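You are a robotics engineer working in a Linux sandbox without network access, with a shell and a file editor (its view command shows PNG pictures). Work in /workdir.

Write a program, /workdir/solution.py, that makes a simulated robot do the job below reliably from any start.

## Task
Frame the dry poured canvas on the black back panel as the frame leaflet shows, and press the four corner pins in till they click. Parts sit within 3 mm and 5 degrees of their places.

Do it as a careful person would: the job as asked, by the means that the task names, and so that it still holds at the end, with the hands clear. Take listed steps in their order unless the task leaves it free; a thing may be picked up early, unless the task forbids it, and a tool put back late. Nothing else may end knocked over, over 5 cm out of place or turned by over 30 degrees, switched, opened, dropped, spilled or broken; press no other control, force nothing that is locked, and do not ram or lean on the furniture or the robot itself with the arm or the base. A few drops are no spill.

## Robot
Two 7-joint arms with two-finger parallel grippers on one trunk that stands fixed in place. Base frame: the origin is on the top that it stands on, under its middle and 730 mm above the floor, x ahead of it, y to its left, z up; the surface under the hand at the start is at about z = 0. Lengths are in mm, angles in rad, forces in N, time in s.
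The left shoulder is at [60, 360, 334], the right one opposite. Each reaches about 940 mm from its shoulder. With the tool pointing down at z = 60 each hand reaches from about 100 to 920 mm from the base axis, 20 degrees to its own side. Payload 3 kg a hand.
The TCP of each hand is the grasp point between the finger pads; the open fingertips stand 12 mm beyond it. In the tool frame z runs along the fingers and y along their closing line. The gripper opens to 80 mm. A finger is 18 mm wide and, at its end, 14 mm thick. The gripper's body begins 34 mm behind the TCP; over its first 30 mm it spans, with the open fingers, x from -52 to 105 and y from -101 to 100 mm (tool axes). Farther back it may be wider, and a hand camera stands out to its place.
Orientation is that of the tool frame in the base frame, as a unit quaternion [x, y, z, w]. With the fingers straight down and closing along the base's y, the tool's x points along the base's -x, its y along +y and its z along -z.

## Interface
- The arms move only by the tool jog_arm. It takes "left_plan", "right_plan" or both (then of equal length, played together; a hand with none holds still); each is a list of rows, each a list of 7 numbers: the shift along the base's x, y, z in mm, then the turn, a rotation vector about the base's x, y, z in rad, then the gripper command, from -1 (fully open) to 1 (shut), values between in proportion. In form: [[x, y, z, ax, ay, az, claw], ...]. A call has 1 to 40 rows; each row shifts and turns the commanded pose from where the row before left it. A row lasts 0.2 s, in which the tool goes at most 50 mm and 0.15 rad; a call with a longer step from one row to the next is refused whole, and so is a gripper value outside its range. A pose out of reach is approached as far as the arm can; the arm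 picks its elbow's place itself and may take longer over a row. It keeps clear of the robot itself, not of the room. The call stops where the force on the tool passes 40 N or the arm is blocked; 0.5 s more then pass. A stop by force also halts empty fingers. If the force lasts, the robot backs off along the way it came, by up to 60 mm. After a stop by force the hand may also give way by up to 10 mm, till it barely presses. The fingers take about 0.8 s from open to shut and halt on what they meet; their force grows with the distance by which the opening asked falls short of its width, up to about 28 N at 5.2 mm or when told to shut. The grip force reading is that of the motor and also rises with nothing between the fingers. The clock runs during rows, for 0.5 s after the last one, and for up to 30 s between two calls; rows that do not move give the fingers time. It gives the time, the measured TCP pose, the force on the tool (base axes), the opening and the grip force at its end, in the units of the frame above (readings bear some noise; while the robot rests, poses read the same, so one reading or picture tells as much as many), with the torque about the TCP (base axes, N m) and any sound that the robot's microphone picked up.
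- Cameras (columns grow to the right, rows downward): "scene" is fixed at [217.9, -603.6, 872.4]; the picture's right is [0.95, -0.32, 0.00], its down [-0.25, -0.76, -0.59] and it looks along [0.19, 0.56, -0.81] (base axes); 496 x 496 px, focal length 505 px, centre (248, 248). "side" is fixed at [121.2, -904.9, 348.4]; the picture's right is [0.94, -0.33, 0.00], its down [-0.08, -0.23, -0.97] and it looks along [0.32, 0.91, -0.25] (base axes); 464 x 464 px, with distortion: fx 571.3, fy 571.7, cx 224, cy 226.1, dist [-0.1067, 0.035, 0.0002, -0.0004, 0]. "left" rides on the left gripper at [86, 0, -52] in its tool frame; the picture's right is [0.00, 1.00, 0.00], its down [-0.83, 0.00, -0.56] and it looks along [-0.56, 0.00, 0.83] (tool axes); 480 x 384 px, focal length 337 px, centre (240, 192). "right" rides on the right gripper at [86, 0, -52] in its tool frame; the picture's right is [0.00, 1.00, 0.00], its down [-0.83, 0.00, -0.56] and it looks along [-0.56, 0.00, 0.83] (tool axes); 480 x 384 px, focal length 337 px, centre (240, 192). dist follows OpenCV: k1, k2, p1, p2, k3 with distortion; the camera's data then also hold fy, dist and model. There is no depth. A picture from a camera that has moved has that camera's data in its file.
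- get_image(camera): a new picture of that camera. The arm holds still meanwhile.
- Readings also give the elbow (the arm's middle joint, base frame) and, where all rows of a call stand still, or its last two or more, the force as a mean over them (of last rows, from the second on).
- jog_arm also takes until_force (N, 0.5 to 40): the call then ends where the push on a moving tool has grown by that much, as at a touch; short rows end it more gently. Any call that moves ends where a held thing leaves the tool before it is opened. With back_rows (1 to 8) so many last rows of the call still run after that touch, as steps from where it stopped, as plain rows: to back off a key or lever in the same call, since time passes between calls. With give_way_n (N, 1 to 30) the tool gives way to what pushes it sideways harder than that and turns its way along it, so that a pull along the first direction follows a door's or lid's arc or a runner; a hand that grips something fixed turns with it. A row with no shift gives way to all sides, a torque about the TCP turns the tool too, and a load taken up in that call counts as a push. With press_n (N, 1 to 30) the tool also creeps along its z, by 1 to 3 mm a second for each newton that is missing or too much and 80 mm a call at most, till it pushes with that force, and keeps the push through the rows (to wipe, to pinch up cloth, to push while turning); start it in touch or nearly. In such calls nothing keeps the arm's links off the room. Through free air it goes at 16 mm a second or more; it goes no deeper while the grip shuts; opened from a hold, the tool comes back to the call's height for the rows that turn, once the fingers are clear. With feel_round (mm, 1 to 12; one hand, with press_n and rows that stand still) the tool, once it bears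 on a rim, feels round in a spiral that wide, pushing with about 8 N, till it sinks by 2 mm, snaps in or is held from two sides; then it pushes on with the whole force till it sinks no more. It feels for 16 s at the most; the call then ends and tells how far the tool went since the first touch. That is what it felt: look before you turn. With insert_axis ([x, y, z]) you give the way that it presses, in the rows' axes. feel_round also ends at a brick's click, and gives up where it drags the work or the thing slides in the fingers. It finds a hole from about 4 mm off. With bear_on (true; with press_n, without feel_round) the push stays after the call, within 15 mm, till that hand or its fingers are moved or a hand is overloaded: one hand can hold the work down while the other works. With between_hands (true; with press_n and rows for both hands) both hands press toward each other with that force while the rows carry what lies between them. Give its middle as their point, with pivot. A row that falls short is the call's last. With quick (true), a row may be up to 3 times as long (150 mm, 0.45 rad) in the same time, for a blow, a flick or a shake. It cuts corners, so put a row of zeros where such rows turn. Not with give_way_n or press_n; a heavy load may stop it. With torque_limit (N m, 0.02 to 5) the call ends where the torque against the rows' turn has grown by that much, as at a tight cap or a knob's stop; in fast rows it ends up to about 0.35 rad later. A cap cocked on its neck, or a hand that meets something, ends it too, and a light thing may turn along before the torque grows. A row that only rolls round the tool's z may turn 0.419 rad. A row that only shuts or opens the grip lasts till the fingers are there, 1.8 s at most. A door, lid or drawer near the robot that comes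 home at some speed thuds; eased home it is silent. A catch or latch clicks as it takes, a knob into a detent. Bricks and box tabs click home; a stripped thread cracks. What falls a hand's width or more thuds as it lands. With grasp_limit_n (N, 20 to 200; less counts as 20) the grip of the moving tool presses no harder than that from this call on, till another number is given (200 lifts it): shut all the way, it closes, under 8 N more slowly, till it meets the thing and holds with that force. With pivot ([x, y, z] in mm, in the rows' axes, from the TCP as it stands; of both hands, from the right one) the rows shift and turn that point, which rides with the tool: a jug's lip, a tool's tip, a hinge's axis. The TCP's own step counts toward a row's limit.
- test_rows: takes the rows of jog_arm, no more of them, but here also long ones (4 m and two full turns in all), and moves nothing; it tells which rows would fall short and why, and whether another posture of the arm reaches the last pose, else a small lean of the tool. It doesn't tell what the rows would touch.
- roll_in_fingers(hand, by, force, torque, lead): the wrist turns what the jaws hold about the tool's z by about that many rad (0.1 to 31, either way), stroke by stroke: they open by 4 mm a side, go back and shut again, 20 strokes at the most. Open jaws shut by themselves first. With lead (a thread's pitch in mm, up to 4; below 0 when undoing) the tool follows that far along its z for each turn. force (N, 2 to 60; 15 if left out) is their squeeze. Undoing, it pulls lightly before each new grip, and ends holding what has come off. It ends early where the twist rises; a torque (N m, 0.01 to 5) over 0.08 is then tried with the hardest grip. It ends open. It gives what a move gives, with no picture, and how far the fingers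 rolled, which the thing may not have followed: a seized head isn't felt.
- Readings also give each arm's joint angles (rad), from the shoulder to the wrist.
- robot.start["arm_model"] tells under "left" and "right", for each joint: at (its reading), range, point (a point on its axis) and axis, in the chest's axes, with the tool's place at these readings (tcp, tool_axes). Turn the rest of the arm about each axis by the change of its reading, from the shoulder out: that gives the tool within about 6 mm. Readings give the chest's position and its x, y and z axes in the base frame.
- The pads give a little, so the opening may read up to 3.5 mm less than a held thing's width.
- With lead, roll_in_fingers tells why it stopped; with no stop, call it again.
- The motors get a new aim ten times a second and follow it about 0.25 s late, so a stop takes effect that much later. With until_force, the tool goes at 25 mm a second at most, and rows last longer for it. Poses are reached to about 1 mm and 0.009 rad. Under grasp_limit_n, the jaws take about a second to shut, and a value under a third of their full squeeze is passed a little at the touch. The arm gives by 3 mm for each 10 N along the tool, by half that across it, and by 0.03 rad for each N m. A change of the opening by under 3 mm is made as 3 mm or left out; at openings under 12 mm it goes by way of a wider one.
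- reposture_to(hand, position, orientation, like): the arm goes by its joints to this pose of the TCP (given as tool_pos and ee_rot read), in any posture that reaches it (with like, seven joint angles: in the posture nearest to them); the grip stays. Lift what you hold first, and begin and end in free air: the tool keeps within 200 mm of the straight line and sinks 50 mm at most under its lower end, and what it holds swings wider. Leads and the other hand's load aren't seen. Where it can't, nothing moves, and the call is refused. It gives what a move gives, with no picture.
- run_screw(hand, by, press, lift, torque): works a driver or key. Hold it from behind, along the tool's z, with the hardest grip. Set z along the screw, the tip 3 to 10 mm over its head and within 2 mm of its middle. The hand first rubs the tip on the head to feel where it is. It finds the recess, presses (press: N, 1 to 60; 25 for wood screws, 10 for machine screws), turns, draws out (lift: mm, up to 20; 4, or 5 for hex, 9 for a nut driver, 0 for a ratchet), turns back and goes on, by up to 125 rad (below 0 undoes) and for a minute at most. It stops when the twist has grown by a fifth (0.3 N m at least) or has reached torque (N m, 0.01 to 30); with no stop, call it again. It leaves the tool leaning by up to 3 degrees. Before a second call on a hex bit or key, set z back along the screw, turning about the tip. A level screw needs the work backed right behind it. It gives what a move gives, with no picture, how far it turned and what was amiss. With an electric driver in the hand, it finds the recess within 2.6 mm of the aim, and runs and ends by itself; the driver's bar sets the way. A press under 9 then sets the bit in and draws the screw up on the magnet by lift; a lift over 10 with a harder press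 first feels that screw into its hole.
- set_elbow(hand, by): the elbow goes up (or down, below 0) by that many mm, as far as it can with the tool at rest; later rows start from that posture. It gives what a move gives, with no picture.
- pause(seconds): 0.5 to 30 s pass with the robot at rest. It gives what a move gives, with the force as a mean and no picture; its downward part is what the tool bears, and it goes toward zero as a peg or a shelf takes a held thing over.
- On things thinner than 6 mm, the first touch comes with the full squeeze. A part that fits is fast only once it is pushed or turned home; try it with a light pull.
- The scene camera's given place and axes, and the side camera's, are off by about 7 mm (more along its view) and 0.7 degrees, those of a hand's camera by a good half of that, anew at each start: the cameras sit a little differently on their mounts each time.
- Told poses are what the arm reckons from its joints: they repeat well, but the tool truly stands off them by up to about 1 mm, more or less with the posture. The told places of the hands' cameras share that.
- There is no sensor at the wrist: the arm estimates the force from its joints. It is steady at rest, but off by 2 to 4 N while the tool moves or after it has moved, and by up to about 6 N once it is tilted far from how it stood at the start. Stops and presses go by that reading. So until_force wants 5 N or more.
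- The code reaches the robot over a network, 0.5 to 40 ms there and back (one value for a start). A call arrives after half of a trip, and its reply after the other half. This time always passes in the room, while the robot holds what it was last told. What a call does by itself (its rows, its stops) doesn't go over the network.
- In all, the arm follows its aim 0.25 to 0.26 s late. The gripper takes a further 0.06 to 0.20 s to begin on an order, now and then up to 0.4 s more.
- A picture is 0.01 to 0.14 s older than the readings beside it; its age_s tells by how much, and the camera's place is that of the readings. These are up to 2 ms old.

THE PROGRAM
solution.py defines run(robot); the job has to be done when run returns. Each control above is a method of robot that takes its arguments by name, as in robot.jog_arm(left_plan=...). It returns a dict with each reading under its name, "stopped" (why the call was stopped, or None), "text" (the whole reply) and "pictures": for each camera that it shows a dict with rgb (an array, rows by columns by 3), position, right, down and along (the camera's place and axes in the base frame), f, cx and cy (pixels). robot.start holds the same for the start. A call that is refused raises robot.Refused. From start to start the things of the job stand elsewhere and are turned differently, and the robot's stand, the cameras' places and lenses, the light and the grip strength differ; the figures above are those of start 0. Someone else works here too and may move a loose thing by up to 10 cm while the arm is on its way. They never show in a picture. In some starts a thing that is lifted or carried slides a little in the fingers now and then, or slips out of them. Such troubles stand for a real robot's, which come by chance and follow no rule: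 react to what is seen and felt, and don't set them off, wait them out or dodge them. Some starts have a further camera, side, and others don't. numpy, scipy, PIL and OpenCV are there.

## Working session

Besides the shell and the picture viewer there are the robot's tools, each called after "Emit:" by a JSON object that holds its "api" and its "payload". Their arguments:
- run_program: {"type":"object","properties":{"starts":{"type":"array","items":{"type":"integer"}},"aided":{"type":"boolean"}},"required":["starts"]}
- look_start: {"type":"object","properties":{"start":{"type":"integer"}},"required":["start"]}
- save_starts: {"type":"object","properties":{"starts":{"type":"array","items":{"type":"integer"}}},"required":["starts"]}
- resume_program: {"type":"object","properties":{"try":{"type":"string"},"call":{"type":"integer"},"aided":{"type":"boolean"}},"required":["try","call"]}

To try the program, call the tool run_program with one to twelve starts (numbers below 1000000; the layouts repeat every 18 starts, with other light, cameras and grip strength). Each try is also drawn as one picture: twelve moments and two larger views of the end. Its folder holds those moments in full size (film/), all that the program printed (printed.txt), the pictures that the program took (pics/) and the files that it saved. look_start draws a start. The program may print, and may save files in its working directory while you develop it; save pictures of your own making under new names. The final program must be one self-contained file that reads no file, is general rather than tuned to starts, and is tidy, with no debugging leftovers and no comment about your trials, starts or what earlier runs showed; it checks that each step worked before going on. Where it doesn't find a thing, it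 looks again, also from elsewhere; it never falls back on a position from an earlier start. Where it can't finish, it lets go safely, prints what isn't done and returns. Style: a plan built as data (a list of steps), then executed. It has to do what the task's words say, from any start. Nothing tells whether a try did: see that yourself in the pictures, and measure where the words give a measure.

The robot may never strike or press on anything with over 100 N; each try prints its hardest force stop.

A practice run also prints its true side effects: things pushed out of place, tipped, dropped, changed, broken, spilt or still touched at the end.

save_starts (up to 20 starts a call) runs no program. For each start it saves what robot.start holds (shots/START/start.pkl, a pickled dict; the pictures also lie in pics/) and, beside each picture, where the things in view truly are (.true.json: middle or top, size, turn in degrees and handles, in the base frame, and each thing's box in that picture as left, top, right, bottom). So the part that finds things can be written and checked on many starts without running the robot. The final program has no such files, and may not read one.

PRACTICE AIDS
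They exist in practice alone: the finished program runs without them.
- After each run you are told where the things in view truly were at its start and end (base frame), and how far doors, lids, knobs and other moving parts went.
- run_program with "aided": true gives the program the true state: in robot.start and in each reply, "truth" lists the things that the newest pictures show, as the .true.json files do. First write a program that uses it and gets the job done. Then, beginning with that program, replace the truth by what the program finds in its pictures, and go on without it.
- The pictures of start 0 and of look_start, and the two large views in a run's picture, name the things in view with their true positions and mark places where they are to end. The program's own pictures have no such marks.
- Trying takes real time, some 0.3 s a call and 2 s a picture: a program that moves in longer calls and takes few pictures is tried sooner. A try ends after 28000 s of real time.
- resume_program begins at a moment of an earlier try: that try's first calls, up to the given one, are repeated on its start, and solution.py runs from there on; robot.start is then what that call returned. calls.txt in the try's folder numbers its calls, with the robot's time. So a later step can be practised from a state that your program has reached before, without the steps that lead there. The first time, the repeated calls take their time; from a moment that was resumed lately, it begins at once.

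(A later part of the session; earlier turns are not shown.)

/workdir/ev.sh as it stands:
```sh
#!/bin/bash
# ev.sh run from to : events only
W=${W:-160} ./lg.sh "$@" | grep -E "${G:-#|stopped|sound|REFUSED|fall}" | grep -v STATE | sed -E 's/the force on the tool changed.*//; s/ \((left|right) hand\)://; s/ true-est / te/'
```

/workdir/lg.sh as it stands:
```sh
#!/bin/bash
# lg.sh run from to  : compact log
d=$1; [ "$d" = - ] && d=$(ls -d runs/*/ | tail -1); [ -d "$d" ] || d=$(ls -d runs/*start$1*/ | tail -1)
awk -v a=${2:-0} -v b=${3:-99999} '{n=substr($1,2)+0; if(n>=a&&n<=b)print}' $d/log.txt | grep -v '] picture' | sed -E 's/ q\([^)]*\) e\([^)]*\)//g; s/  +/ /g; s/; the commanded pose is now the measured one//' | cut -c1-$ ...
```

```bash
cd /workdir && G='watch|LOWERED|NO LAND|PICK|SAYS|inspect|LAID' W=170 ./ev.sh 188
```

```text
[78] test inspect/close_views/two_views/within_reach/reaches every row is in reach
[79] jog inspect/close_views/two_views t=104 L1 p(355.6 363.8 253.4) F(0.4 0.6 -1.7) w80.0 
[80] rep inspect/close_views/two_views/swing t=106 L0 p(407.1 98.9 240.2) F(-0.1 0.1 -0.8) w80.0 
[81] rep inspect/close_views/two_views/swing t=107 L0 p(242.2 -208.6 153.8) F(0.6 0.4 -3.2) w80.0 
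[82] jog inspect/close_views/two_views t=108 L1 p(243.0 -208.5 154.5) F(0.1 -0.2 -2.9) w80.0 
[84] test inspect/close_views/two_views/within_reach/reaches every row is in reach
[85] jog inspect/close_views/two_views t=109 L1 p(243.0 -208.4 154.4) F(0.2 -0.2 -2.8) w80.0 
[86] rep inspect/close_views/two_views/swing t=112 L0 p(301.7 -209.9 138.3) F(-1.3 0.3 -1.3) w80.0 
[87] jog inspect/close_views/two_views t=113 L1 p(301.1 -208.9 137.7) F(-0.9 -0.1 -1.2) w80.0 
[88] # inspect spacer 0.82 [1.2 0.7 0.5 1.2 0.1 0.1] te[ 0.5 -0.4 0.2] tilt 0 at [-116.7 -279.2 24.8] misfit 289.8
[89] # PICK spacer [-116.7 -279.2 24.8] L1.1(o20/p0 k0 d0.2)
[106] test seat/watch/close_views/two_views/within_reach/reaches every row is in reach
[107] jog seat/watch/close_views/two_views t=136 R1 p(480.2 -400.0 599.7) F(0.9 -0.5 -0.1) w80.0 
[108] rep seat/watch/close_views/two_views/swing t=138 R0 p(545.2 -197.7 402.8) F(0.2 -0.6 1.1) w80.0 
[109] rep seat/watch/close_views/two_views/swing t=140 R0 p(451.8 -52.0 204.4) F(0.4 -0.3 -0.1) w80.0 
[110] jog seat/watch/close_views/two_views t=140 R1 p(450.7 -52.5 205.4) F(-0.1 -0.4 0.0) w80.0 
[112] test seat/watch/close_views/two_views/within_reach/reaches every row is in reach
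[113] jog seat/watch/close_views/two_views t=141 R1 p(450.8 -52.6 205.4) F(-0.1 -0.4 -0.4) w80.0 
[114] rep seat/watch/close_views/two_views/swing t=144 R0 p(334.5 -52.3 324.6) F(2.0 1.4 -1.1) w80.0 
[115] jog seat/watch/close_views/two_views t=146 R4 p(334.4 -51.7 205.3) F(0.0 0.8 0.6) w80.0 
[116] # watch spacer 0.87 [-0.2 0. -0.7 -0.1 -0.4 0.4] te[ 1. -0.8 -0.1] tilt 0 est tilt 0.3
[116] # watch back panel 0.88 [ 0.3 -0.1 -0.1 0. -0.2 0.1] 
[123] # LOWERED False drop 0.0 [ 0.2 -0.7 8.9 0. 0.2 0.1]
[126] test seat/watch/close_views/two_views/within_reach/reaches every row is in reach
[127] jog seat/watch/close_views/two_views t=158 R1 p(480.0 -399.1 599.8) F(0.3 -0.2 -0.4) w80.0 
[128] rep seat/watch/close_views/two_views/swing t=159 R0 p(530.0 -199.2 408.9) F(0.4 -1.4 0.6) w80.0 
[129] rep seat/watch/close_views/two_views/swing t=161 R0 p(411.9 -66.1 204.5) F(1.8 0.1 0.8) w80.0 
[130] jog seat/watch/close_views/two_views t=162 R1 p(413.2 -66.3 204.5) F(1.1 0.1 0.9) w80.0 
[132] test seat/watch/close_views/two_views/within_reach/reaches every row is in reach
[133] jog seat/watch/close_views/two_views t=163 R1 p(413.1 -66.2 204.7) F(1.2 0.3 0.6) w80.0 
[134] rep seat/watch/close_views/two_views/swing t=165 R0 p(579.1 -20.0 275.5) F(0.1 -1.3 1.5) w80.0 
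[135] jog seat/watch/close_views/two_views t=166 R1 p(578.8 -18.8 275.5) F(0.2 -2.0 1.0) w80.0 
[136] # watch spacer 0.90 [-0.8 -0.3 0.3 -0.8 -0.2 -0.4] te[0.5 0.2 0.2] tilt 0 est tilt 0.9
[136] # watch back panel 0.91 [-0.2 -0.5 -0.4 0.1 -0.2 0.1] 
[142] # LOWERED True drop 0.0 [ 0.1 -0.2 0.4 -0.3 0.1 -0.2]
[145] test inspect/close_views/two_views/within_reach/reaches every row is in reach
[146] jog inspect/close_views/two_views t=181 L1 p(390.9 69.8 103.0) F(-0.5 -0.7 -4.0) w80.0 
[147] rep inspect/close_views/two_views/swing t=183 L0 p(388.9 72.5 163.4) F(0.4 -0.2 -3.1) w80.0 
[148] jog inspect/close_views/two_views t=183 L1 p(387.8 72.2 163.4) F(0.4 0.3 -2.2) w80.0 
[150] test inspect/close_views/two_views/within_reach/reaches every row is in reach
[151] jog inspect/close_views/two_views t=184 L1 p(387.8 72.3 163.3) F(0.5 0.2 -2.2) w80.0 
[152] rep inspect/close_views/two_views/swing t=187 L0 p(444.4 91.6 147.0) F(0.1 -0.2 -0.6) w80.0 
[153] jog inspect/close_views/two_views t=188 L1 p(444.2 91.6 147.5) F(0.2 -0.7 -1.9) w80.0 
[154] # inspect spacer 0.80 [0.4 1.5 0.1 0.6 0.3 0.3] te[-0. 0.1 0.4] tilt 0 at [38.5 0.4 33.6] misfit 2.2
[155] test inspect/close_views/two_views/within_reach/reaches every row is in reach
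[156] jog inspect/close_views/two_views t=191 L1 p(444.2 91.6 147.5) F(0.2 -0.7 -1.9) w80.0 
[157] rep inspect/close_views/two_views/swing t=193 L0 p(228.0 -174.4 122.3) F(0.4 0.0 0.2) w80.0 
[158] jog inspect/close_views/two_views t=193 L1 p(228.3 -174.4 123.9) F(0.7 0.2 -0.1) w80.0 
[160] test inspect/close_views/two_views/within_reach/reaches every row is in reach
[161] jog inspect/close_views/two_views t=194 L1 p(228.5 -174.4 123.8) F(0.6 0.2 -0.1) w80.0 
[162] rep inspect/close_views/two_views/swing t=197 L0 p(172.3 -193.3 139.1) F(-0.4 -0.8 -1.1) w80.0 
[163] jog inspect/close_views/two_views t=198 L1 p(172.2 -193.5 139.3) F(0.0 -1.0 -1.4) w80.0 
[164] # inspect spacer 0.80 [ 1.5 -0.5 0.1 0.3 0.1 -0.2] te[ 0.7 0.1 -0. ] tilt 90 at [-177.8 -263.3 10. ] misfit 313.6
[165] # PICK spacer [-177.8 -263.3 10. ] L8.7(o37/p0 k0 d8.0)
[202] # LAID [-209.5 49.1 14.7]
[203] jog inspect/close_views/two_views/make_way/park t=264 R3 p(150.7 197.2 134.5) F(0.0 -0.5 -0.2) w27.6 
[204] rep inspect/close_views/two_views/make_way/park/swing t=267 R0 p(505.4 -19.1 365.4) F(0.2 0.5 0.5) w27.6 
[205] rep inspect/close_views/two_views/make_way/park/swing t=270 R0 p(479.9 -400.3 599.8) F(0.5 0.1 -0.2) w27.6 
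[206] jog inspect/close_views/two_views/make_way/park t=270 R1 p(480.1 -400.1 599.8) F(0.8 0.2 -0.2) w27.6 
[207] test inspect/close_views/two_views/within_reach/reaches every row is in reach
[208] jog inspect/close_views/two_views t=272 L1 p(479.8 399.1 599.3) F(-0.2 -1.8 -2.1) w80.0 
[209] rep inspect/close_views/two_views/swing t=274 L0 p(432.1 140.2 347.2) F(1.0 -0.3 0.4) w80.0 
[210] rep inspect/close_views/two_views/swing t=275 L0 p(181.6 82.8 137.9) F(-0.4 0.5 -0.8) w80.0 
[211] jog inspect/close_views/two_views t=276 L1 p(181.7 82.7 137.9) F(-0.6 0.7 -1.0) w80.0 
[213] test inspect/close_views/two_views/within_reach/reaches left hand would fall short: row 5 (row 5: the arm would meet the robot's body; short by 7.0 mm and 0.384 rad
[214] jog inspect/close_views/two_views t=277 L1 p(181.8 82.7 137.9) F(-0.6 0.8 -1.0) w80.0 
[215] rep inspect/close_views/two_views/swing t=282 L0 p(176.1 38.3 126.7) F(0.1 0.5 -0.2) w80.0 
[216] jog inspect/close_views/two_views t=283 L1 p(176.2 38.8 125.4) F(-0.3 0.0 0.5) w80.0 
[217] # inspect spacer 0.80 [ 0.9 0. -0. 0.2 0.1 -2.1] te[ 0.7 -0.1 0.5] tilt 0 at [-210. 49.1 12.5] misfit 180.9
[218] # PICK spacer [-210. 49.1 12.5] L0.9(o-3/p-15 k0 d0.0)
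[235] test seat/watch/close_views/two_views/within_reach/reaches every row is in reach
[236] jog seat/watch/close_views/two_views t=305 R1 p(480.1 -399.7 599.8) F(0.6 0.1 -0.3) w80.0 
[237] rep seat/watch/close_views/two_views/swing t=308 R0 p(412.2 -123.4 275.2) F(1.3 -1.0 0.5) w80.0 
[238] jog seat/watch/close_views/two_views t=309 R1 p(412.3 -123.6 275.0) F(1.2 -1.0 0.5) w80.0 
[240] test seat/watch/close_views/two_views/within_reach/reaches every row is in reach
[241] jog seat/watch/close_views/two_views t=310 R1 p(412.3 -123.6 275.1) F(1.3 -0.8 0.8) w80.0 
[242] rep seat/watch/close_views/two_views/swing t=311 R0 p(475.9 -0.5 297.2) F(0.0 -1.1 0.6) w80.0 
[243] rep seat/watch/close_views/two_views/swing t=313 R0 p(499.4 116.2 275.2) F(-0.1 -1.2 0.7) w80.0 
[244] jog seat/watch/close_views/two_views t=314 R1 p(499.3 116.0 275.2) F(-0.1 -1.1 0.5) w80.0 
[245] # watch spacer 0.84 [ 0.7 -0.6 0. -0.3 -0.3 -0.1] te[0.7 0.5 0.7] tilt 1 est tilt 0.5
[245] # watch back panel 0.88 [-0.4 0.5 0.2 0.1 -0.1 0.2] 
[251] # LOWERED True drop 0.0 [ 0.4 0.4 -0.6 0.1 0.1 -0.1]
[254] test inspect/close_views/two_views/within_reach/reaches every row is in reach
[255] jog inspect/close_views/two_views t=330 L1 p(312.5 49.9 105.2) F(-0.6 0.3 -1.1) w79.8 
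[256] rep inspect/close_views/two_views/swing t=331 L0 p(308.6 71.8 163.6) F(-0.2 0.0 -2.8) w79.8 
[257] jog inspect/close_views/two_views t=331 L1 p(308.3 72.9 163.6) F(-0.1 -0.2 -2.8) w79.8 
[259] test inspect/close_views/two_views/within_reach/reaches every row is in reach
[260] jog inspect/close_views/two_views t=332 L1 p(308.2 72.9 163.5) F(-0.2 -0.2 -2.7) w79.8 
[261] rep inspect/close_views/two_views/swing t=336 L0 p(364.2 91.6 147.0) F(-0.4 -0.8 -1.2) w79.8 
[262] jog inspect/close_views/two_views t=336 L1 p(364.4 91.4 147.1) F(-0.7 -0.7 -1.3) w79.8 
[263] # inspect spacer 0.76 [-0.6 0.1 0.1 -0.4 -0.3 0.4] te[ 0.3 -0.6 0.4] tilt 0 at [-39.9 0.6 33.6] misfit 1.0
[264] jog inspect/close_views/two_views/make_way/park t=338 L1 p(364.3 91.5 147.1) F(-0.6 -0.6 -1.3) w79.8 
[265] rep inspect/close_views/two_views/make_way/park/swing t=340 L0 p(513.7 190.2 364.4) F(-0.7 -1.1 0.4) w79.8 
[266] rep inspect/close_views/two_views/make_way/park/swing t=342 L0 p(480.5 400.2 600.6) F(1.5 -2.3 -2.4) w79.8 
[267] jog inspect/close_views/two_views/make_way/park t=343 L1 p(479.3 400.1 599.5) F(2.2 -1.7 -1.9) w79.8 
[268] test inspect/close_views/two_views/within_reach/reaches every row is in reach
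[269] jog inspect/close_views/two_views t=345 R1 p(480.2 -400.6 600.2) F(-0.9 0.8 0.6) w80.0 
[270] rep inspect/close_views/two_views/swing t=346 R0 p(504.7 -296.6 376.1) F(1.0 -0.3 0.1) w80.0 
[271] rep inspect/close_views/two_views/swing t=348 R0 p(387.5 -232.1 174.8) F(0.3 -0.7 0.4) w80.0 
[272] jog inspect/close_views/two_views t=349 R1 p(388.4 -231.2 176.0) F(0.4 -0.4 -0.1) w80.0 
[274] test inspect/close_views/two_views/within_reach/reaches every row is in reach
[275] jog inspect/close_views/two_views t=350 R1 p(388.3 -231.5 175.7) F(0.4 -0.1 0.2) w80.0 
[276] rep inspect/close_views/two_views/swing t=353 R0 p(417.2 -256.3 175.8) F(-0.1 0.0 0.4) w80.0 
[277] jog inspect/close_views/two_views t=354 R1 p(417.1 -256.3 175.7) F(-0.1 0.0 0.3) w80.0 
[278] # inspect canvas 0.86 [ 1.3 -0.5 -0.7 -0.1 0.4 -0. ] te[-1.1 0.3 1.3] tilt 0 at [ 59.9 -280.9 49.7] misfit 287.5
[309] test inspect/close_views/two_views/within_reach/reaches every row is in reach
[310] jog inspect/close_views/two_views t=401 L1 p(480.1 400.1 600.2) F(0.8 -2.3 -0.7) w79.8 
[311] rep inspect/close_views/two_views/swing t=404 L0 p(362.2 48.1 172.9) F(1.0 1.7 -2.4) w79.8 
[312] jog inspect/close_views/two_views t=404 L1 p(362.2 48.4 172.7) F(0.7 1.5 -2.0) w79.8 
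[314] test inspect/close_views/two_views/within_reach/reaches every row is in reach
[315] jog inspect/close_views/two_views t=405 L1 p(362.3 48.2 172.8) F(0.7 1.6 -2.0) w79.8 
[316] rep inspect/close_views/two_views/swing t=408 L0 p(365.5 70.2 170.4) F(1.0 -0.2 -1.9) w79.8 
[317] jog inspect/close_views/two_views t=409 L1 p(364.5 69.9 170.6) F(1.2 -0.2 -1.9) w79.8 
[318] # inspect canvas 0.76 [-1.6 2.3 1.2 -0.4 0. -0.1] te[ 0. -0.6 -0.7] tilt 0 at [-1.6 2.3 46.7] misfit 3.5
[344] test inspect/close_views/two_views/within_reach/reaches every row is in reach
[345] jog inspect/close_views/two_views t=444 L1 p(479.4 399.9 600.5) F(-0.2 -1.1 -1.6) w79.8 
[346] rep inspect/close_views/two_views/swing t=446 L0 p(362.4 48.0 172.6) F(-1.1 -0.6 -0.8) w79.8 
[347] jog inspect/close_views/two_views t=447 L1 p(362.3 48.2 172.3) F(-1.2 -0.6 -1.1) w79.8 
[349] test inspect/close_views/two_views/within_reach/reaches every row is in reach
[350] jog inspect/close_views/two_views t=448 L1 p(362.4 48.0 172.4) F(-1.2 -0.7 -1.2) w79.8 
[351] rep inspect/close_views/two_views/swing t=454 L0 p(365.5 26.9 170.6) F(0.0 -0.1 -1.2) w79.8 
[352] jog inspect/close_views/two_views t=455 L1 p(364.6 26.8 171.0) F(0.4 -0.2 -0.8) w79.8 
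[353] # inspect canvas 0.76 [-0.5 -0.4 1.2 0.3 -0.1 0. ] te[ 0.9 0.1 -0.7] tilt 0 at [-0.5 -0.4 46.7] misfit 1.9
[354] test inspect/close_views/two_views/within_reach/reaches every row is in reach
[355] jog inspect/close_views/two_views t=467 L1 p(364.6 26.9 170.9) F(0.4 -0.2 -0.7) w79.8 
[356] rep inspect/close_views/two_views/swing t=468 L0 p(454.2 310.2 173.4) F(0.5 -1.4 -0.5) w79.8 
[357] jog inspect/close_views/two_views t=469 L1 p(454.6 309.2 173.1) F(0.4 -0.8 -0.8) w79.8 
[359] test inspect/close_views/two_views/within_reach/reaches every row is in reach
[360] jog inspect/close_views/two_views t=470 L1 p(454.5 309.2 173.1) F(0.4 -0.9 -0.9) w79.8 
[361] rep inspect/close_views/two_views/swing t=472 L0 p(486.1 376.9 152.3) F(-1.6 -1.7 -1.4) w79.8 
[362] jog inspect/close_views/two_views t=472 L1 p(485.2 376.6 152.0) F(-0.8 -1.3 -0.8) w79.8 
[363] # inspect lower rail 0.86 [ 0.2 -0.2 0.1 -0.3 0.1 0.1] te[0.3 0. 0.2] tilt 0 at [ 69.7 273.4 28.8] misfit 384.6
[364] # PICK lower rail [ 69.7 273.4 28.8] L0.9(o-27/p-10 k0 d0.2)
[381] test seat/watch/close_views/two_views/within_reach/reaches every row is in reach
[382] jog seat/watch/close_views/two_views t=495 R1 p(480.5 -399.8 600.1) F(0.2 -1.7 -0.3) w80.0 
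[383] rep seat/watch/close_views/two_views/swing t=497 R0 p(565.3 -223.0 417.9) F(0.6 -1.0 -0.2) w80.0 
[384] rep seat/watch/close_views/two_views/swing t=499 R0 p(513.6 -72.1 223.7) F(0.5 -0.3 0.7) w80.0 
[385] jog seat/watch/close_views/two_views t=499 R1 p(513.5 -72.1 224.8) F(0.7 -0.3 0.5) w80.0 
[387] test seat/watch/close_views/two_views/within_reach/reaches right hand would fall short: row 1, 2, 3 (row 1: the arm would meet the other arm; short by 40.0 mm and 0
[388] jog seat/watch/close_views/two_views t=502 R7 p(512.8 -72.4 455.8) F(-0.5 -0.3 0.2) w80.0 
[389] rep seat/watch/close_views/two_views/swing t=506 R0 p(227.2 -30.2 352.8) F(0.6 1.6 -0.7) w80.0 
[390] jog seat/watch/close_views/two_views t=507 R2 p(226.5 -29.8 302.3) F(-0.1 0.9 -0.4) w80.0 
[391] # watch lower rail 0.83 [ 0.6 -0.1 -0.5 -0. 0.2 0. ] te[ 0.2 -0.6 0.9] tilt 12 est tilt 11.3
[391] # watch back panel 0.84 [-0.8 0.3 -0.5 -0.1 -0.2 0.1] 
[398] # LOWERED True drop 3.8 [ 0.2 0.8 4.1 -0.1 -0. 0.2]
[403] test inspect/close_views/two_views/within_reach/reaches every row is in reach
[404] jog inspect/close_views/two_views t=526 L1 p(441.8 22.3 95.2) F(-0.6 -0.4 -2.2) w80.0 
[405] rep inspect/close_views/two_views/swing t=527 L0 p(428.2 132.8 161.7) F(-0.1 -1.7 -1.4) w80.0 
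[406] jog inspect/close_views/two_views t=528 L1 p(427.2 132.5 161.5) F(0.2 -1.2 -1.2) w80.0 
[408] test inspect/close_views/two_views/within_reach/reaches every row is in reach
[409] jog inspect/close_views/two_views t=529 L1 p(427.2 132.5 161.5) F(0.2 -1.2 -1.2) w80.0 
[410] rep inspect/close_views/two_views/swing t=532 L0 p(446.0 45.9 187.2) F(-2.2 -1.5 -0.8) w80.0 
[411] jog inspect/close_views/two_views t=532 L1 p(446.3 46.0 187.0) F(-2.5 -1.1 -1.1) w80.0 
[412] # inspect lower rail 0.87 [ 0.9 0.9 -0.2 -0.1 0.1 0.4] te[ 0.3 -0.6 0.2] tilt 0 at [89.1 0.9 37.8] misfit 1.9
[413] test inspect/close_views/two_views/within_reach/reaches every row is in reach
[414] jog inspect/close_views/two_views t=537 L1 p(446.4 45.9 187.0) F(-2.5 -1.2 -1.0) w80.0 
[415] rep inspect/close_views/two_views/swing t=539 L0 p(355.9 210.4 177.4) F(0.5 -1.8 -0.7) w80.0 
[416] jog inspect/close_views/two_views t=540 L1 p(356.0 210.2 177.5) F(1.0 -2.6 -0.7) w80.0 
[418] test inspect/close_views/two_views/within_reach/reaches every row is in reach
[419] jog inspect/close_views/two_views t=541 L1 p(356.0 210.2 177.5) F(0.9 -2.5 -0.7) w80.0 
< truncated lines 161-524 >
...ews/two_views t=1507 R1 p(212.3 -23.5 98.9) F(1.6 -0.8 0.5) w80.0 
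[1167] test inspect/close_views/two_views/within_reach/reaches every row is in reach
[1168] jog inspect/close_views/two_views t=1508 R1 p(212.3 -23.5 98.8) F(1.6 -0.7 0.6) w80.0 
[1169] rep inspect/close_views/two_views/swing t=1511 R0 p(193.5 -25.4 101.4) F(1.3 0.7 0.2) w80.0 
[1170] jog inspect/close_views/two_views t=1511 R1 p(193.6 -25.5 101.3) F(1.6 0.9 0.5) w80.0 
[1171] # inspect pin 0.84 [ 0.4 0.8 1.2 0.1 -0.7 0. ] te[ 0.4 0. -0.2] tilt 101 at [-158.4 -75.3 11.2] misfit 107.5
[1172] # PICK pin [-158.4 -75.3 11.2] R5.3(l0E k0 d4.0)
[1200] # LAID [ -0.2 199.3 16.5]
[1201] jog inspect/close_views/two_views/make_way/park t=1548 R1 p(352.1 229.1 82.7) F(1.2 -0.3 -1.1) w15.6 
[1202] rep inspect/close_views/two_views/make_way/park/swing t=1549 R0 p(590.0 -68.1 377.0) F(-0.3 0.6 -0.2) w15.6 
[1203] rep inspect/close_views/two_views/make_way/park/swing t=1552 R0 p(479.5 -399.2 600.0) F(1.6 0.4 -0.4) w15.6 
[1204] jog inspect/close_views/two_views/make_way/park t=1553 R1 p(480.7 -400.8 600.0) F(0.9 0.5 -0.2) w15.6 
[1205] test inspect/close_views/two_views/within_reach/reaches every row is in reach
[1206] jog inspect/close_views/two_views t=1555 L1 p(479.9 399.9 599.8) F(-0.3 -1.3 -0.6) w80.0 
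[1207] rep inspect/close_views/two_views/swing t=1557 L0 p(519.0 300.1 350.2) F(1.3 0.0 0.1) w80.0 
[1208] rep inspect/close_views/two_views/swing t=1558 L0 p(372.3 242.0 106.9) F(-0.3 -2.0 -0.6) w80.0 
[1209] jog inspect/close_views/two_views t=1559 L1 p(372.3 242.3 106.8) F(-0.3 -2.0 -0.6) w80.0 
[1211] test inspect/close_views/two_views/within_reach/reaches every row is in reach
[1212] jog inspect/close_views/two_views t=1560 L1 p(372.3 242.3 106.8) F(-0.3 -2.0 -0.5) w80.0 
[1213] rep inspect/close_views/two_views/swing t=1566 L0 p(377.6 220.4 102.9) F(1.0 0.4 -1.2) w80.0 
[1214] jog inspect/close_views/two_views t=1566 L1 p(377.8 220.4 102.8) F(1.1 0.0 -2.1) w80.0 
[1215] # inspect pin 0.79 [ 0.5 -0.4 1.1 -0.9 0.1 0.1] te[ 1. -0.1 -0.2] tilt 83 at [ -0.4 198.9 17.2] misfit 160.3
[1216] # PICK pin [ -0.4 198.9 17.2] L3.0(l32 k0 d1.2)
[1235] test seat/watch/close_views/two_views/within_reach/reaches every row is in reach
[1236] jog seat/watch/close_views/two_views t=1593 R1 p(480.5 -401.0 600.0) F(1.1 -0.1 0.0) w80.0 
[1237] rep seat/watch/close_views/two_views/swing t=1595 R0 p(583.6 -127.6 392.1) F(0.0 -0.3 -0.4) w80.0 
[1238] rep seat/watch/close_views/two_views/swing t=1598 R0 p(426.7 110.7 176.0) F(0.3 0.6 -0.4) w80.0 
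[1239] jog seat/watch/close_views/two_views t=1598 R1 p(426.5 111.6 175.7) F(0.0 0.3 -0.4) w80.0 
[1241] test seat/watch/close_views/two_views/within_reach/reaches every row is in reach
[1242] jog seat/watch/close_views/two_views t=1599 R1 p(426.9 111.7 201.4) F(0.0 1.4 -0.2) w80.0 
[1243] rep seat/watch/close_views/two_views/swing t=1601 R0 p(440.0 99.6 195.8) F(0.2 1.6 -0.6) w80.0 
[1244] rep seat/watch/close_views/two_views/swing t=1603 R0 p(450.8 99.3 197.5) F(-0.6 0.2 -0.9) w80.0 
[1245] jog seat/watch/close_views/two_views t=1604 R1 p(451.7 99.5 172.5) F(0.3 0.3 -0.4) w80.0 
[1246] # watch pin 0.28 [-3.3 1.3 -0.4 2.2 7. -0.2] te[-1.7 -2.4 1.2] tilt 1 est tilt 7.0
[1246] # watch upper rail 0.88 [-0.5 1.2 -0.6 -0. 0. -0.1] te[0. 0.4 0.6] tilt 0
[1253] # LOWERED False drop 14.3 [-0.4 0.1 39.6 -0.1 -0.4 -0.3]
[1256] test seat/watch/close_views/two_views/within_reach/reaches every row is in reach
[1257] jog seat/watch/close_views/two_views t=1616 R1 p(480.3 -399.7 599.3) F(1.3 0.8 0.0) w80.0 
[1258] rep seat/watch/close_views/two_views/swing t=1618 R0 p(583.3 -126.3 392.4) F(0.3 0.3 -1.5) w80.0 
[1259] rep seat/watch/close_views/two_views/swing t=1620 R0 p(426.3 110.8 176.7) F(1.1 1.0 -0.7) w80.0 
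[1260] jog seat/watch/close_views/two_views t=1620 R1 p(426.4 110.6 176.8) F(1.3 1.0 -0.8) w80.0 
[1262] test seat/watch/close_views/two_views/within_reach/reaches every row is in reach
[1263] jog seat/watch/close_views/two_views t=1621 R1 p(427.0 110.3 201.1) F(-0.2 0.6 -1.4) w80.0 
[1264] rep seat/watch/close_views/two_views/swing t=1623 R0 p(439.6 98.7 196.5) F(-0.7 1.0 -0.9) w80.0 
[1265] rep seat/watch/close_views/two_views/swing t=1625 R0 p(451.0 98.5 197.9) F(0.2 0.0 -1.7) w80.0 
[1266] jog seat/watch/close_views/two_views t=1626 R1 p(450.0 99.9 172.7) F(0.2 0.4 -0.8) w80.0 
[1267] # watch pin 0.37 [-3.3 0.2 -0.4 1. 6.4 -0.1] te[-0.3 -2.2 1. ] tilt 0 est tilt 6.7
[1267] # watch upper rail 0.88 [-0.3 1.1 -0.9 -0. -0. -0.2] te[0.3 0.4 0.9] tilt 0
[1267] # NO LANDING
[1267] # SAYS Trying again: a pin does not go into its seat.
[1282] # LAID [ 90.1 174.6 16.9]
[1283] test inspect/close_views/two_views/within_reach/reaches every row is in reach
[1284] jog inspect/close_views/two_views t=1652 L1 p(461.4 223.3 85.8) F(-1.6 -2.0 -1.4) w80.0 
[1285] rep inspect/close_views/two_views/swing t=1653 L0 p(469.4 224.1 106.3) F(-1.4 -1.2 -1.9) w80.0 
[1286] jog inspect/close_views/two_views t=1654 L1 p(468.3 223.7 107.5) F(-1.3 -1.1 -1.4) w80.0 
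[1288] test inspect/close_views/two_views/within_reach/reaches every row is in reach
[1289] jog inspect/close_views/two_views t=1654 L1 p(468.4 223.7 107.5) F(-1.4 -1.2 -1.4) w80.0 
[1290] rep inspect/close_views/two_views/swing t=1658 L0 p(442.5 256.9 102.5) F(0.6 -2.1 -0.4) w80.0 
[1291] jog inspect/close_views/two_views t=1659 L1 p(441.6 257.1 103.2) F(0.5 -1.8 -0.6) w80.0 
[1292] # inspect pin 0.80 [ 0.5 -0.1 1.6 -1. 0.3 0.1] te[-0.2 0.3 -0.2] tilt 83 at [ 91.6 174.9 17.2] misfit 99.5
[1293] # PICK pin [ 91.6 174.9 17.2] L1.2(l39 k0 d0.2)
[1311] test seat/watch/close_views/two_views/within_reach/reaches every row is in reach
[1312] jog seat/watch/close_views/two_views t=1683 R1 p(479.8 -399.8 599.6) F(0.6 0.0 0.7) w80.0 
[1313] rep seat/watch/close_views/two_views/swing t=1685 R0 p(580.0 -134.7 408.2) F(0.3 0.0 -0.3) w80.0 
[1314] rep seat/watch/close_views/two_views/swing t=1687 R0 p(438.1 107.1 177.3) F(0.9 1.2 0.3) w80.0 
[1315] jog seat/watch/close_views/two_views t=1687 R1 p(438.2 107.1 176.2) F(0.2 1.1 0.1) w80.0 
[1317] test seat/watch/close_views/two_views/within_reach/reaches every row is in reach
[1318] jog seat/watch/close_views/two_views t=1690 R5 p(438.0 106.6 346.8) F(0.4 1.7 -1.2) w80.0 
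[1319] rep seat/watch/close_views/two_views/swing t=1694 R0 p(423.1 104.5 473.7) F(-0.9 2.5 -2.1) w80.0 
[1320] jog seat/watch/close_views/two_views t=1697 R9 p(423.3 104.6 172.6) F(0.3 2.3 -1.3) w80.0 
[1321] # watch pin 0.55 [-8.9 -0.8 0.8 -0.9 23.7 0.3] te[-0.5 -9. -0.7] tilt 1 est tilt 23.6
[1321] # watch upper rail 0.84 [-0.2 1. -1.2 -0. -0. -0.1] te[0.4 0.2 1.2] tilt 0
[1321] # NO LANDING
[1321] # SAYS Trying again: a pin does not go into its seat.
[1339] # LAID [ 90.4 225.6 17.9]
[1340] test inspect/close_views/two_views/within_reach/reaches every row is in reach
[1341] jog inspect/close_views/two_views t=1730 L1 p(458.0 290.9 85.7) F(-2.5 -0.3 -2.8) w79.8 
[1342] rep inspect/close_views/two_views/swing t=1731 L0 p(443.7 276.0 109.2) F(-0.5 0.3 -3.5) w79.8 
[1343] jog inspect/close_views/two_views t=1732 L1 p(443.7 277.0 109.1) F(-0.5 -0.1 -3.3) w79.8 
[1345] test inspect/close_views/two_views/within_reach/reaches every row is in reach
[1346] jog inspect/close_views/two_views t=1733 L1 p(443.7 276.9 109.2) F(-0.5 -0.1 -3.2) w79.8 
[1347] rep inspect/close_views/two_views/swing t=1736 L0 p(444.4 280.2 108.8) F(0.0 -2.2 -2.0) w79.8 
[1348] jog inspect/close_views/two_views t=1736 L1 p(444.1 281.4 110.1) F(-0.5 -2.6 -1.4) w79.8 
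[1349] # inspect pin 0.85 [ 0.6 0.8 2.2 -0.8 0. 0.1] te[ 0.7 0.1 -0.2] tilt 83 at [ 91. 227.2 17.2] misfit 161.7
[1350] # PICK pin [ 91. 227.2 17.2] L1.2(l39 k0 d0.2)
[1367] test seat/watch/close_views/two_views/within_reach/reaches every row is in reach
[1368] jog seat/watch/close_views/two_views t=1764 R1 p(480.4 -399.6 599.3) F(1.0 2.0 -0.5) w80.0 
[1369] rep seat/watch/close_views/two_views/swing t=1766 R0 p(562.9 -153.9 414.1) F(0.1 0.7 -1.0) w80.0 
[1370] rep seat/watch/close_views/two_views/swing t=1768 R0 p(406.5 76.9 209.9) F(0.6 0.2 -0.7) w80.0 
[1371] jog seat/watch/close_views/two_views t=1769 R1 p(407.8 77.0 211.0) F(0.5 0.0 -1.1) w80.0 
[1373] test seat/watch/close_views/two_views/within_reach/reaches every row is in reach
[1374] jog seat/watch/close_views/two_views t=1770 R1 p(407.8 77.0 211.0) F(0.3 -0.1 -1.3) w80.0 
[1375] rep seat/watch/close_views/two_views/swing t=1772 R0 p(480.2 76.1 210.4) F(-0.1 0.1 -0.2) w80.0 
[1376] jog seat/watch/close_views/two_views t=1773 R1 p(480.0 77.4 210.1) F(0.5 -0.1 0.0) w80.0 
[1377] # watch pin 0.70 [-0.3 0.2 0.3 0.8 -1. -0. ] te[-0. -0.2 -0. ] tilt 1 est tilt 1.3
[1377] # watch upper rail 0.78 [ 0.1 1.6 -0.1 -0. -0. -0.2] te[0.7 0.9 0.1] tilt 0
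[1385] # LOWERED True drop 3.4 [-0.6 0.3 6.4 -0.2 -0.1 -0.3]
[1395] test inspect/close_views/two_views/within_reach/reaches every row is in reach
[1396] jog inspect/close_views/two_views t=1809 L1 p(441.4 139.2 121.1) F(-0.3 -0.4 -1.8) w79.8 
[1397] rep inspect/close_views/two_views/swing t=1811 L0 p(230.4 34.7 109.1) F(1.1 -1.1 -1.4) w79.8 
[1398] jog inspect/close_views/two_views t=1812 L1 p(230.8 34.7 110.0) F(0.8 -1.7 -1.7) w79.8 
[1400] test inspect/close_views/two_views/within_reach/reaches every row is in reach
[1401] jog inspect/close_views/two_views t=1812 L1 p(230.8 34.6 110.0) F(0.8 -1.7 -1.7) w79.8 
[1402] rep inspect/close_views/two_views/swing t=1815 L0 p(234.6 37.2 109.4) F(-1.3 -1.2 -1.8) w79.8 
[1403] jog inspect/close_views/two_views t=1816 L1 p(233.4 36.9 109.2) F(-1.2 -1.5 -1.7) w79.8 
[1404] # inspect pin 0.65 [ 0.8 0.4 0.4 -0.6 0.6 0.1] te[ 0.8 0.2 -0.1] tilt 83 at [-119.5 -18.7 17.1] misfit 109.4
[1405] # PICK pin [-119.5 -18.7 17.1] L5.5(l0E k0 d4.0)
[1428] # LAID [120.4 224.7 17.7]
[1429] test inspect/close_views/two_views/within_reach/reaches every row is in reach
[1430] jog inspect/close_views/two_views t=1849 L1 p(471.8 291.5 85.8) F(0.8 -0.9 -0.6) w80.0 
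[1431] rep inspect/close_views/two_views/swing t=1850 L0 p(503.3 291.6 102.5) F(-0.7 -0.7 -1.1) w80.0 
[1432] jog inspect/close_views/two_views t=1851 L1 p(503.4 291.7 102.6) F(-1.2 -0.9 -1.1) w80.0 
[1434] test inspect/close_views/two_views/within_reach/reaches every row is in reach
[1435] jog inspect/close_views/two_views t=1852 L1 p(503.3 291.8 102.6) F(-1.2 -1.0 -1.2) w80.0 
[1436] rep inspect/close_views/two_views/swing t=1854 L0 p(487.9 294.2 103.9) F(1.1 -0.5 -2.1) w80.0 
[1437] rep inspect/close_views/two_views/swing t=1856 L0 p(461.1 262.5 106.9) F(-1.0 -1.0 -2.1) w80.0 
[1438] jog inspect/close_views/two_views t=1857 L1 p(461.0 262.0 106.8) F(-1.3 -1.4 -1.7) w80.0 
[1439] # inspect pin 0.85 [ 0.7 1.6 -0.6 -2.7 0.6 -14.7] te[ 0.5 -0.4 0.9] tilt 83 at [118.2 224.5 17.1] misfit 167.0
[1440] # PICK pin [118.2 224.5 17.1] L1.4(l39 k0 d0.3)
[1463] # LOWERED True drop 3.1 [-0.7 0.1 13.3 0.3 0.3 -0.6]
[1473] jog inspect/close_views/two_views/make_way/park t=1914 L1 p(263.1 -41.3 121.2) F(-0.8 -1.7 -2.0) w0.0 
[1474] rep inspect/close_views/two_views/make_way/park/swing t=1916 L0 p(502.5 97.7 334.8) F(-1.5 -1.3 -0.3) w0.0 
[1475] rep inspect/close_views/two_views/make_way/park/swing t=1918 L0 p(479.2 399.3 599.2) F(-0.1 -2.4 -0.4) w0.0 
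[1476] jog inspect/close_views/two_views/make_way/park t=1919 L1 p(479.9 399.8 600.9) F(-0.2 -2.5 -0.4) w0.0 
[1477] test inspect/close_views/two_views/within_reach/reaches every row is in reach
[1478] jog inspect/close_views/two_views t=1920 R1 p(480.5 -399.3 599.5) F(1.1 1.2 0.4) w80.0 
[1479] rep inspect/close_views/two_views/swing t=1922 R0 p(511.2 -30.8 357.7) F(0.7 -0.8 0.7) w80.0 
[1480] rep inspect/close_views/two_views/swing t=1924 R0 p(195.8 171.2 101.8) F(1.9 0.7 0.2) w80.0 
[1481] jog inspect/close_views/two_views t=1925 R1 p(196.1 170.8 102.5) F(0.7 1.0 1.5) w80.0 
[1483] test inspect/close_views/two_views/within_reach/reaches every row is in reach
[1484] jog inspect/close_views/two_views t=1926 R1 p(196.2 170.9 102.6) F(0.7 0.6 1.7) w80.0 
[1485] rep inspect/close_views/two_views/swing t=1928 R0 p(199.6 169.2 102.3) F(0.1 1.1 -0.4) w80.0 
[1486] jog inspect/close_views/two_views t=1929 R1 p(199.2 167.4 102.1) F(0.7 1.3 0.3) w80.0 
[1487] # inspect pin 0.68 [ 0.8 -1.3 -0.5 -2.4 -0.9 -0.6] te[-0.3 -0.1 0.6] tilt 105 at [-149.6 129.7 12.4] misfit 96.1
[1488] # PICK pin [-149.6 129.7 12.4] R5.6(l0E k0 d4.0)
[1522] # LAID [ 29.9 200.3 17.5]
[1523] jog inspect/close_views/two_views/make_way/park t=1962 R1 p(382.1 229.8 85.6) F(0.5 1.1 0.3) w15.6 
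[1524] rep inspect/close_views/two_views/make_way/park/swing t=1964 R0 p(598.0 -60.7 374.4) F(0.1 0.7 0.3) w15.6 
[1525] rep inspect/close_views/two_views/make_way/park/swing t=1966 R0 p(479.7 -399.7 600.1) F(0.9 0.6 0.4) w15.6 
[1526] jog inspect/close_views/two_views/make_way/park t=1967 R1 p(479.7 -399.5 600.1) F(0.6 1.0 0.5) w15.6 
[1527] test inspect/close_views/two_views/within_reach/reaches every row is in reach
[1528] jog inspect/close_views/two_views t=1970 L1 p(479.8 399.9 600.6) F(-0.2 -1.1 -0.2) w80.0 
[1529] rep inspect/close_views/two_views/swing t=1972 L0 p(530.3 306.1 355.3) F(0.4 -0.1 -1.2) w80.0 
[1530] rep inspect/close_views/two_views/swing t=1973 L0 p(402.3 241.6 106.5) F(0.4 -1.7 -0.3) w80.0 
[1531] jog inspect/close_views/two_views t=1974 L1 p(402.3 242.7 106.7) F(0.3 -2.1 -0.5) w80.0 
[1533] test inspect/close_views/two_views/within_reach/reaches every row is in reach
[1534] jog inspect/close_views/two_views t=1975 L1 p(402.3 242.7 106.7) F(0.4 -2.1 -0.7) w80.0 
[1535] rep inspect/close_views/two_views/swing t=1979 L0 p(398.3 271.2 102.6) F(-0.3 -3.1 -1.6) w80.0 
[1536] jog inspect/close_views/two_views t=1980 L1 p(398.2 271.2 102.6) F(-0.3 -3.1 -1.6) w80.0 
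[1537] # inspect pin 0.80 [ 0.6 -1.4 -0.1 2.1 0.4 14.7] te[ 0.1 -0.5 -0.2] tilt 83 at [ 28.5 200.1 17.2] misfit 147.5
[1538] # PICK pin [ 28.5 200.1 17.2] L3.5(l32 k0 d1.7)
[1557] test seat/watch/close_views/two_views/within_reach/reaches right hand would fall short: row 5 (row 5: the arm would meet the other arm; short by 114.0 mm and 0.489
[1558] jog seat/watch/close_views/two_views t=2007 R1 p(479.7 -399.6 599.5) F(0.4 0.6 0.9) w80.0 
[1559] rep seat/watch/close_views/two_views/swing t=2012 R0 p(546.8 48.5 291.0) F(0.1 -0.6 1.7) w80.0 
[1560] jog seat/watch/close_views/two_views t=2012 R1 p(547.3 47.4 266.2) F(0.9 0.1 2.2) w80.0 
[1562] test seat/watch/close_views/two_views/within_reach/reaches every row is in reach
[1563] jog seat/watch/close_views/two_views t=2013 R1 p(546.8 47.2 290.8) F(0.8 -0.9 1.5) w80.0 
[1564] rep seat/watch/close_views/two_views/swing t=2014 R0 p(571.3 6.4 266.7) F(0.7 -0.4 1.8) w80.0 
[1565] jog seat/watch/close_views/two_views t=2015 R1 p(570.1 6.5 265.3) F(0.5 -0.8 2.4) w80.0 
[1566] # watch pin 0.79 [-1.3 2.7 -0. -2.3 -0.7 0. ] te[2.2 1.8 1.5] tilt 1 est tilt 2.5
[1566] # watch upper rail 0.81 [-0.7 -1.3 0.6 0. 0. -0.1] te[ 0.4 0.6 -0.6] tilt 0
[1573] # LOWERED True drop 13.0 [-0.5 0.3 16.2 0.3 -0.4 0. ]
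[1586] # SAYS The canvas is framed.
```

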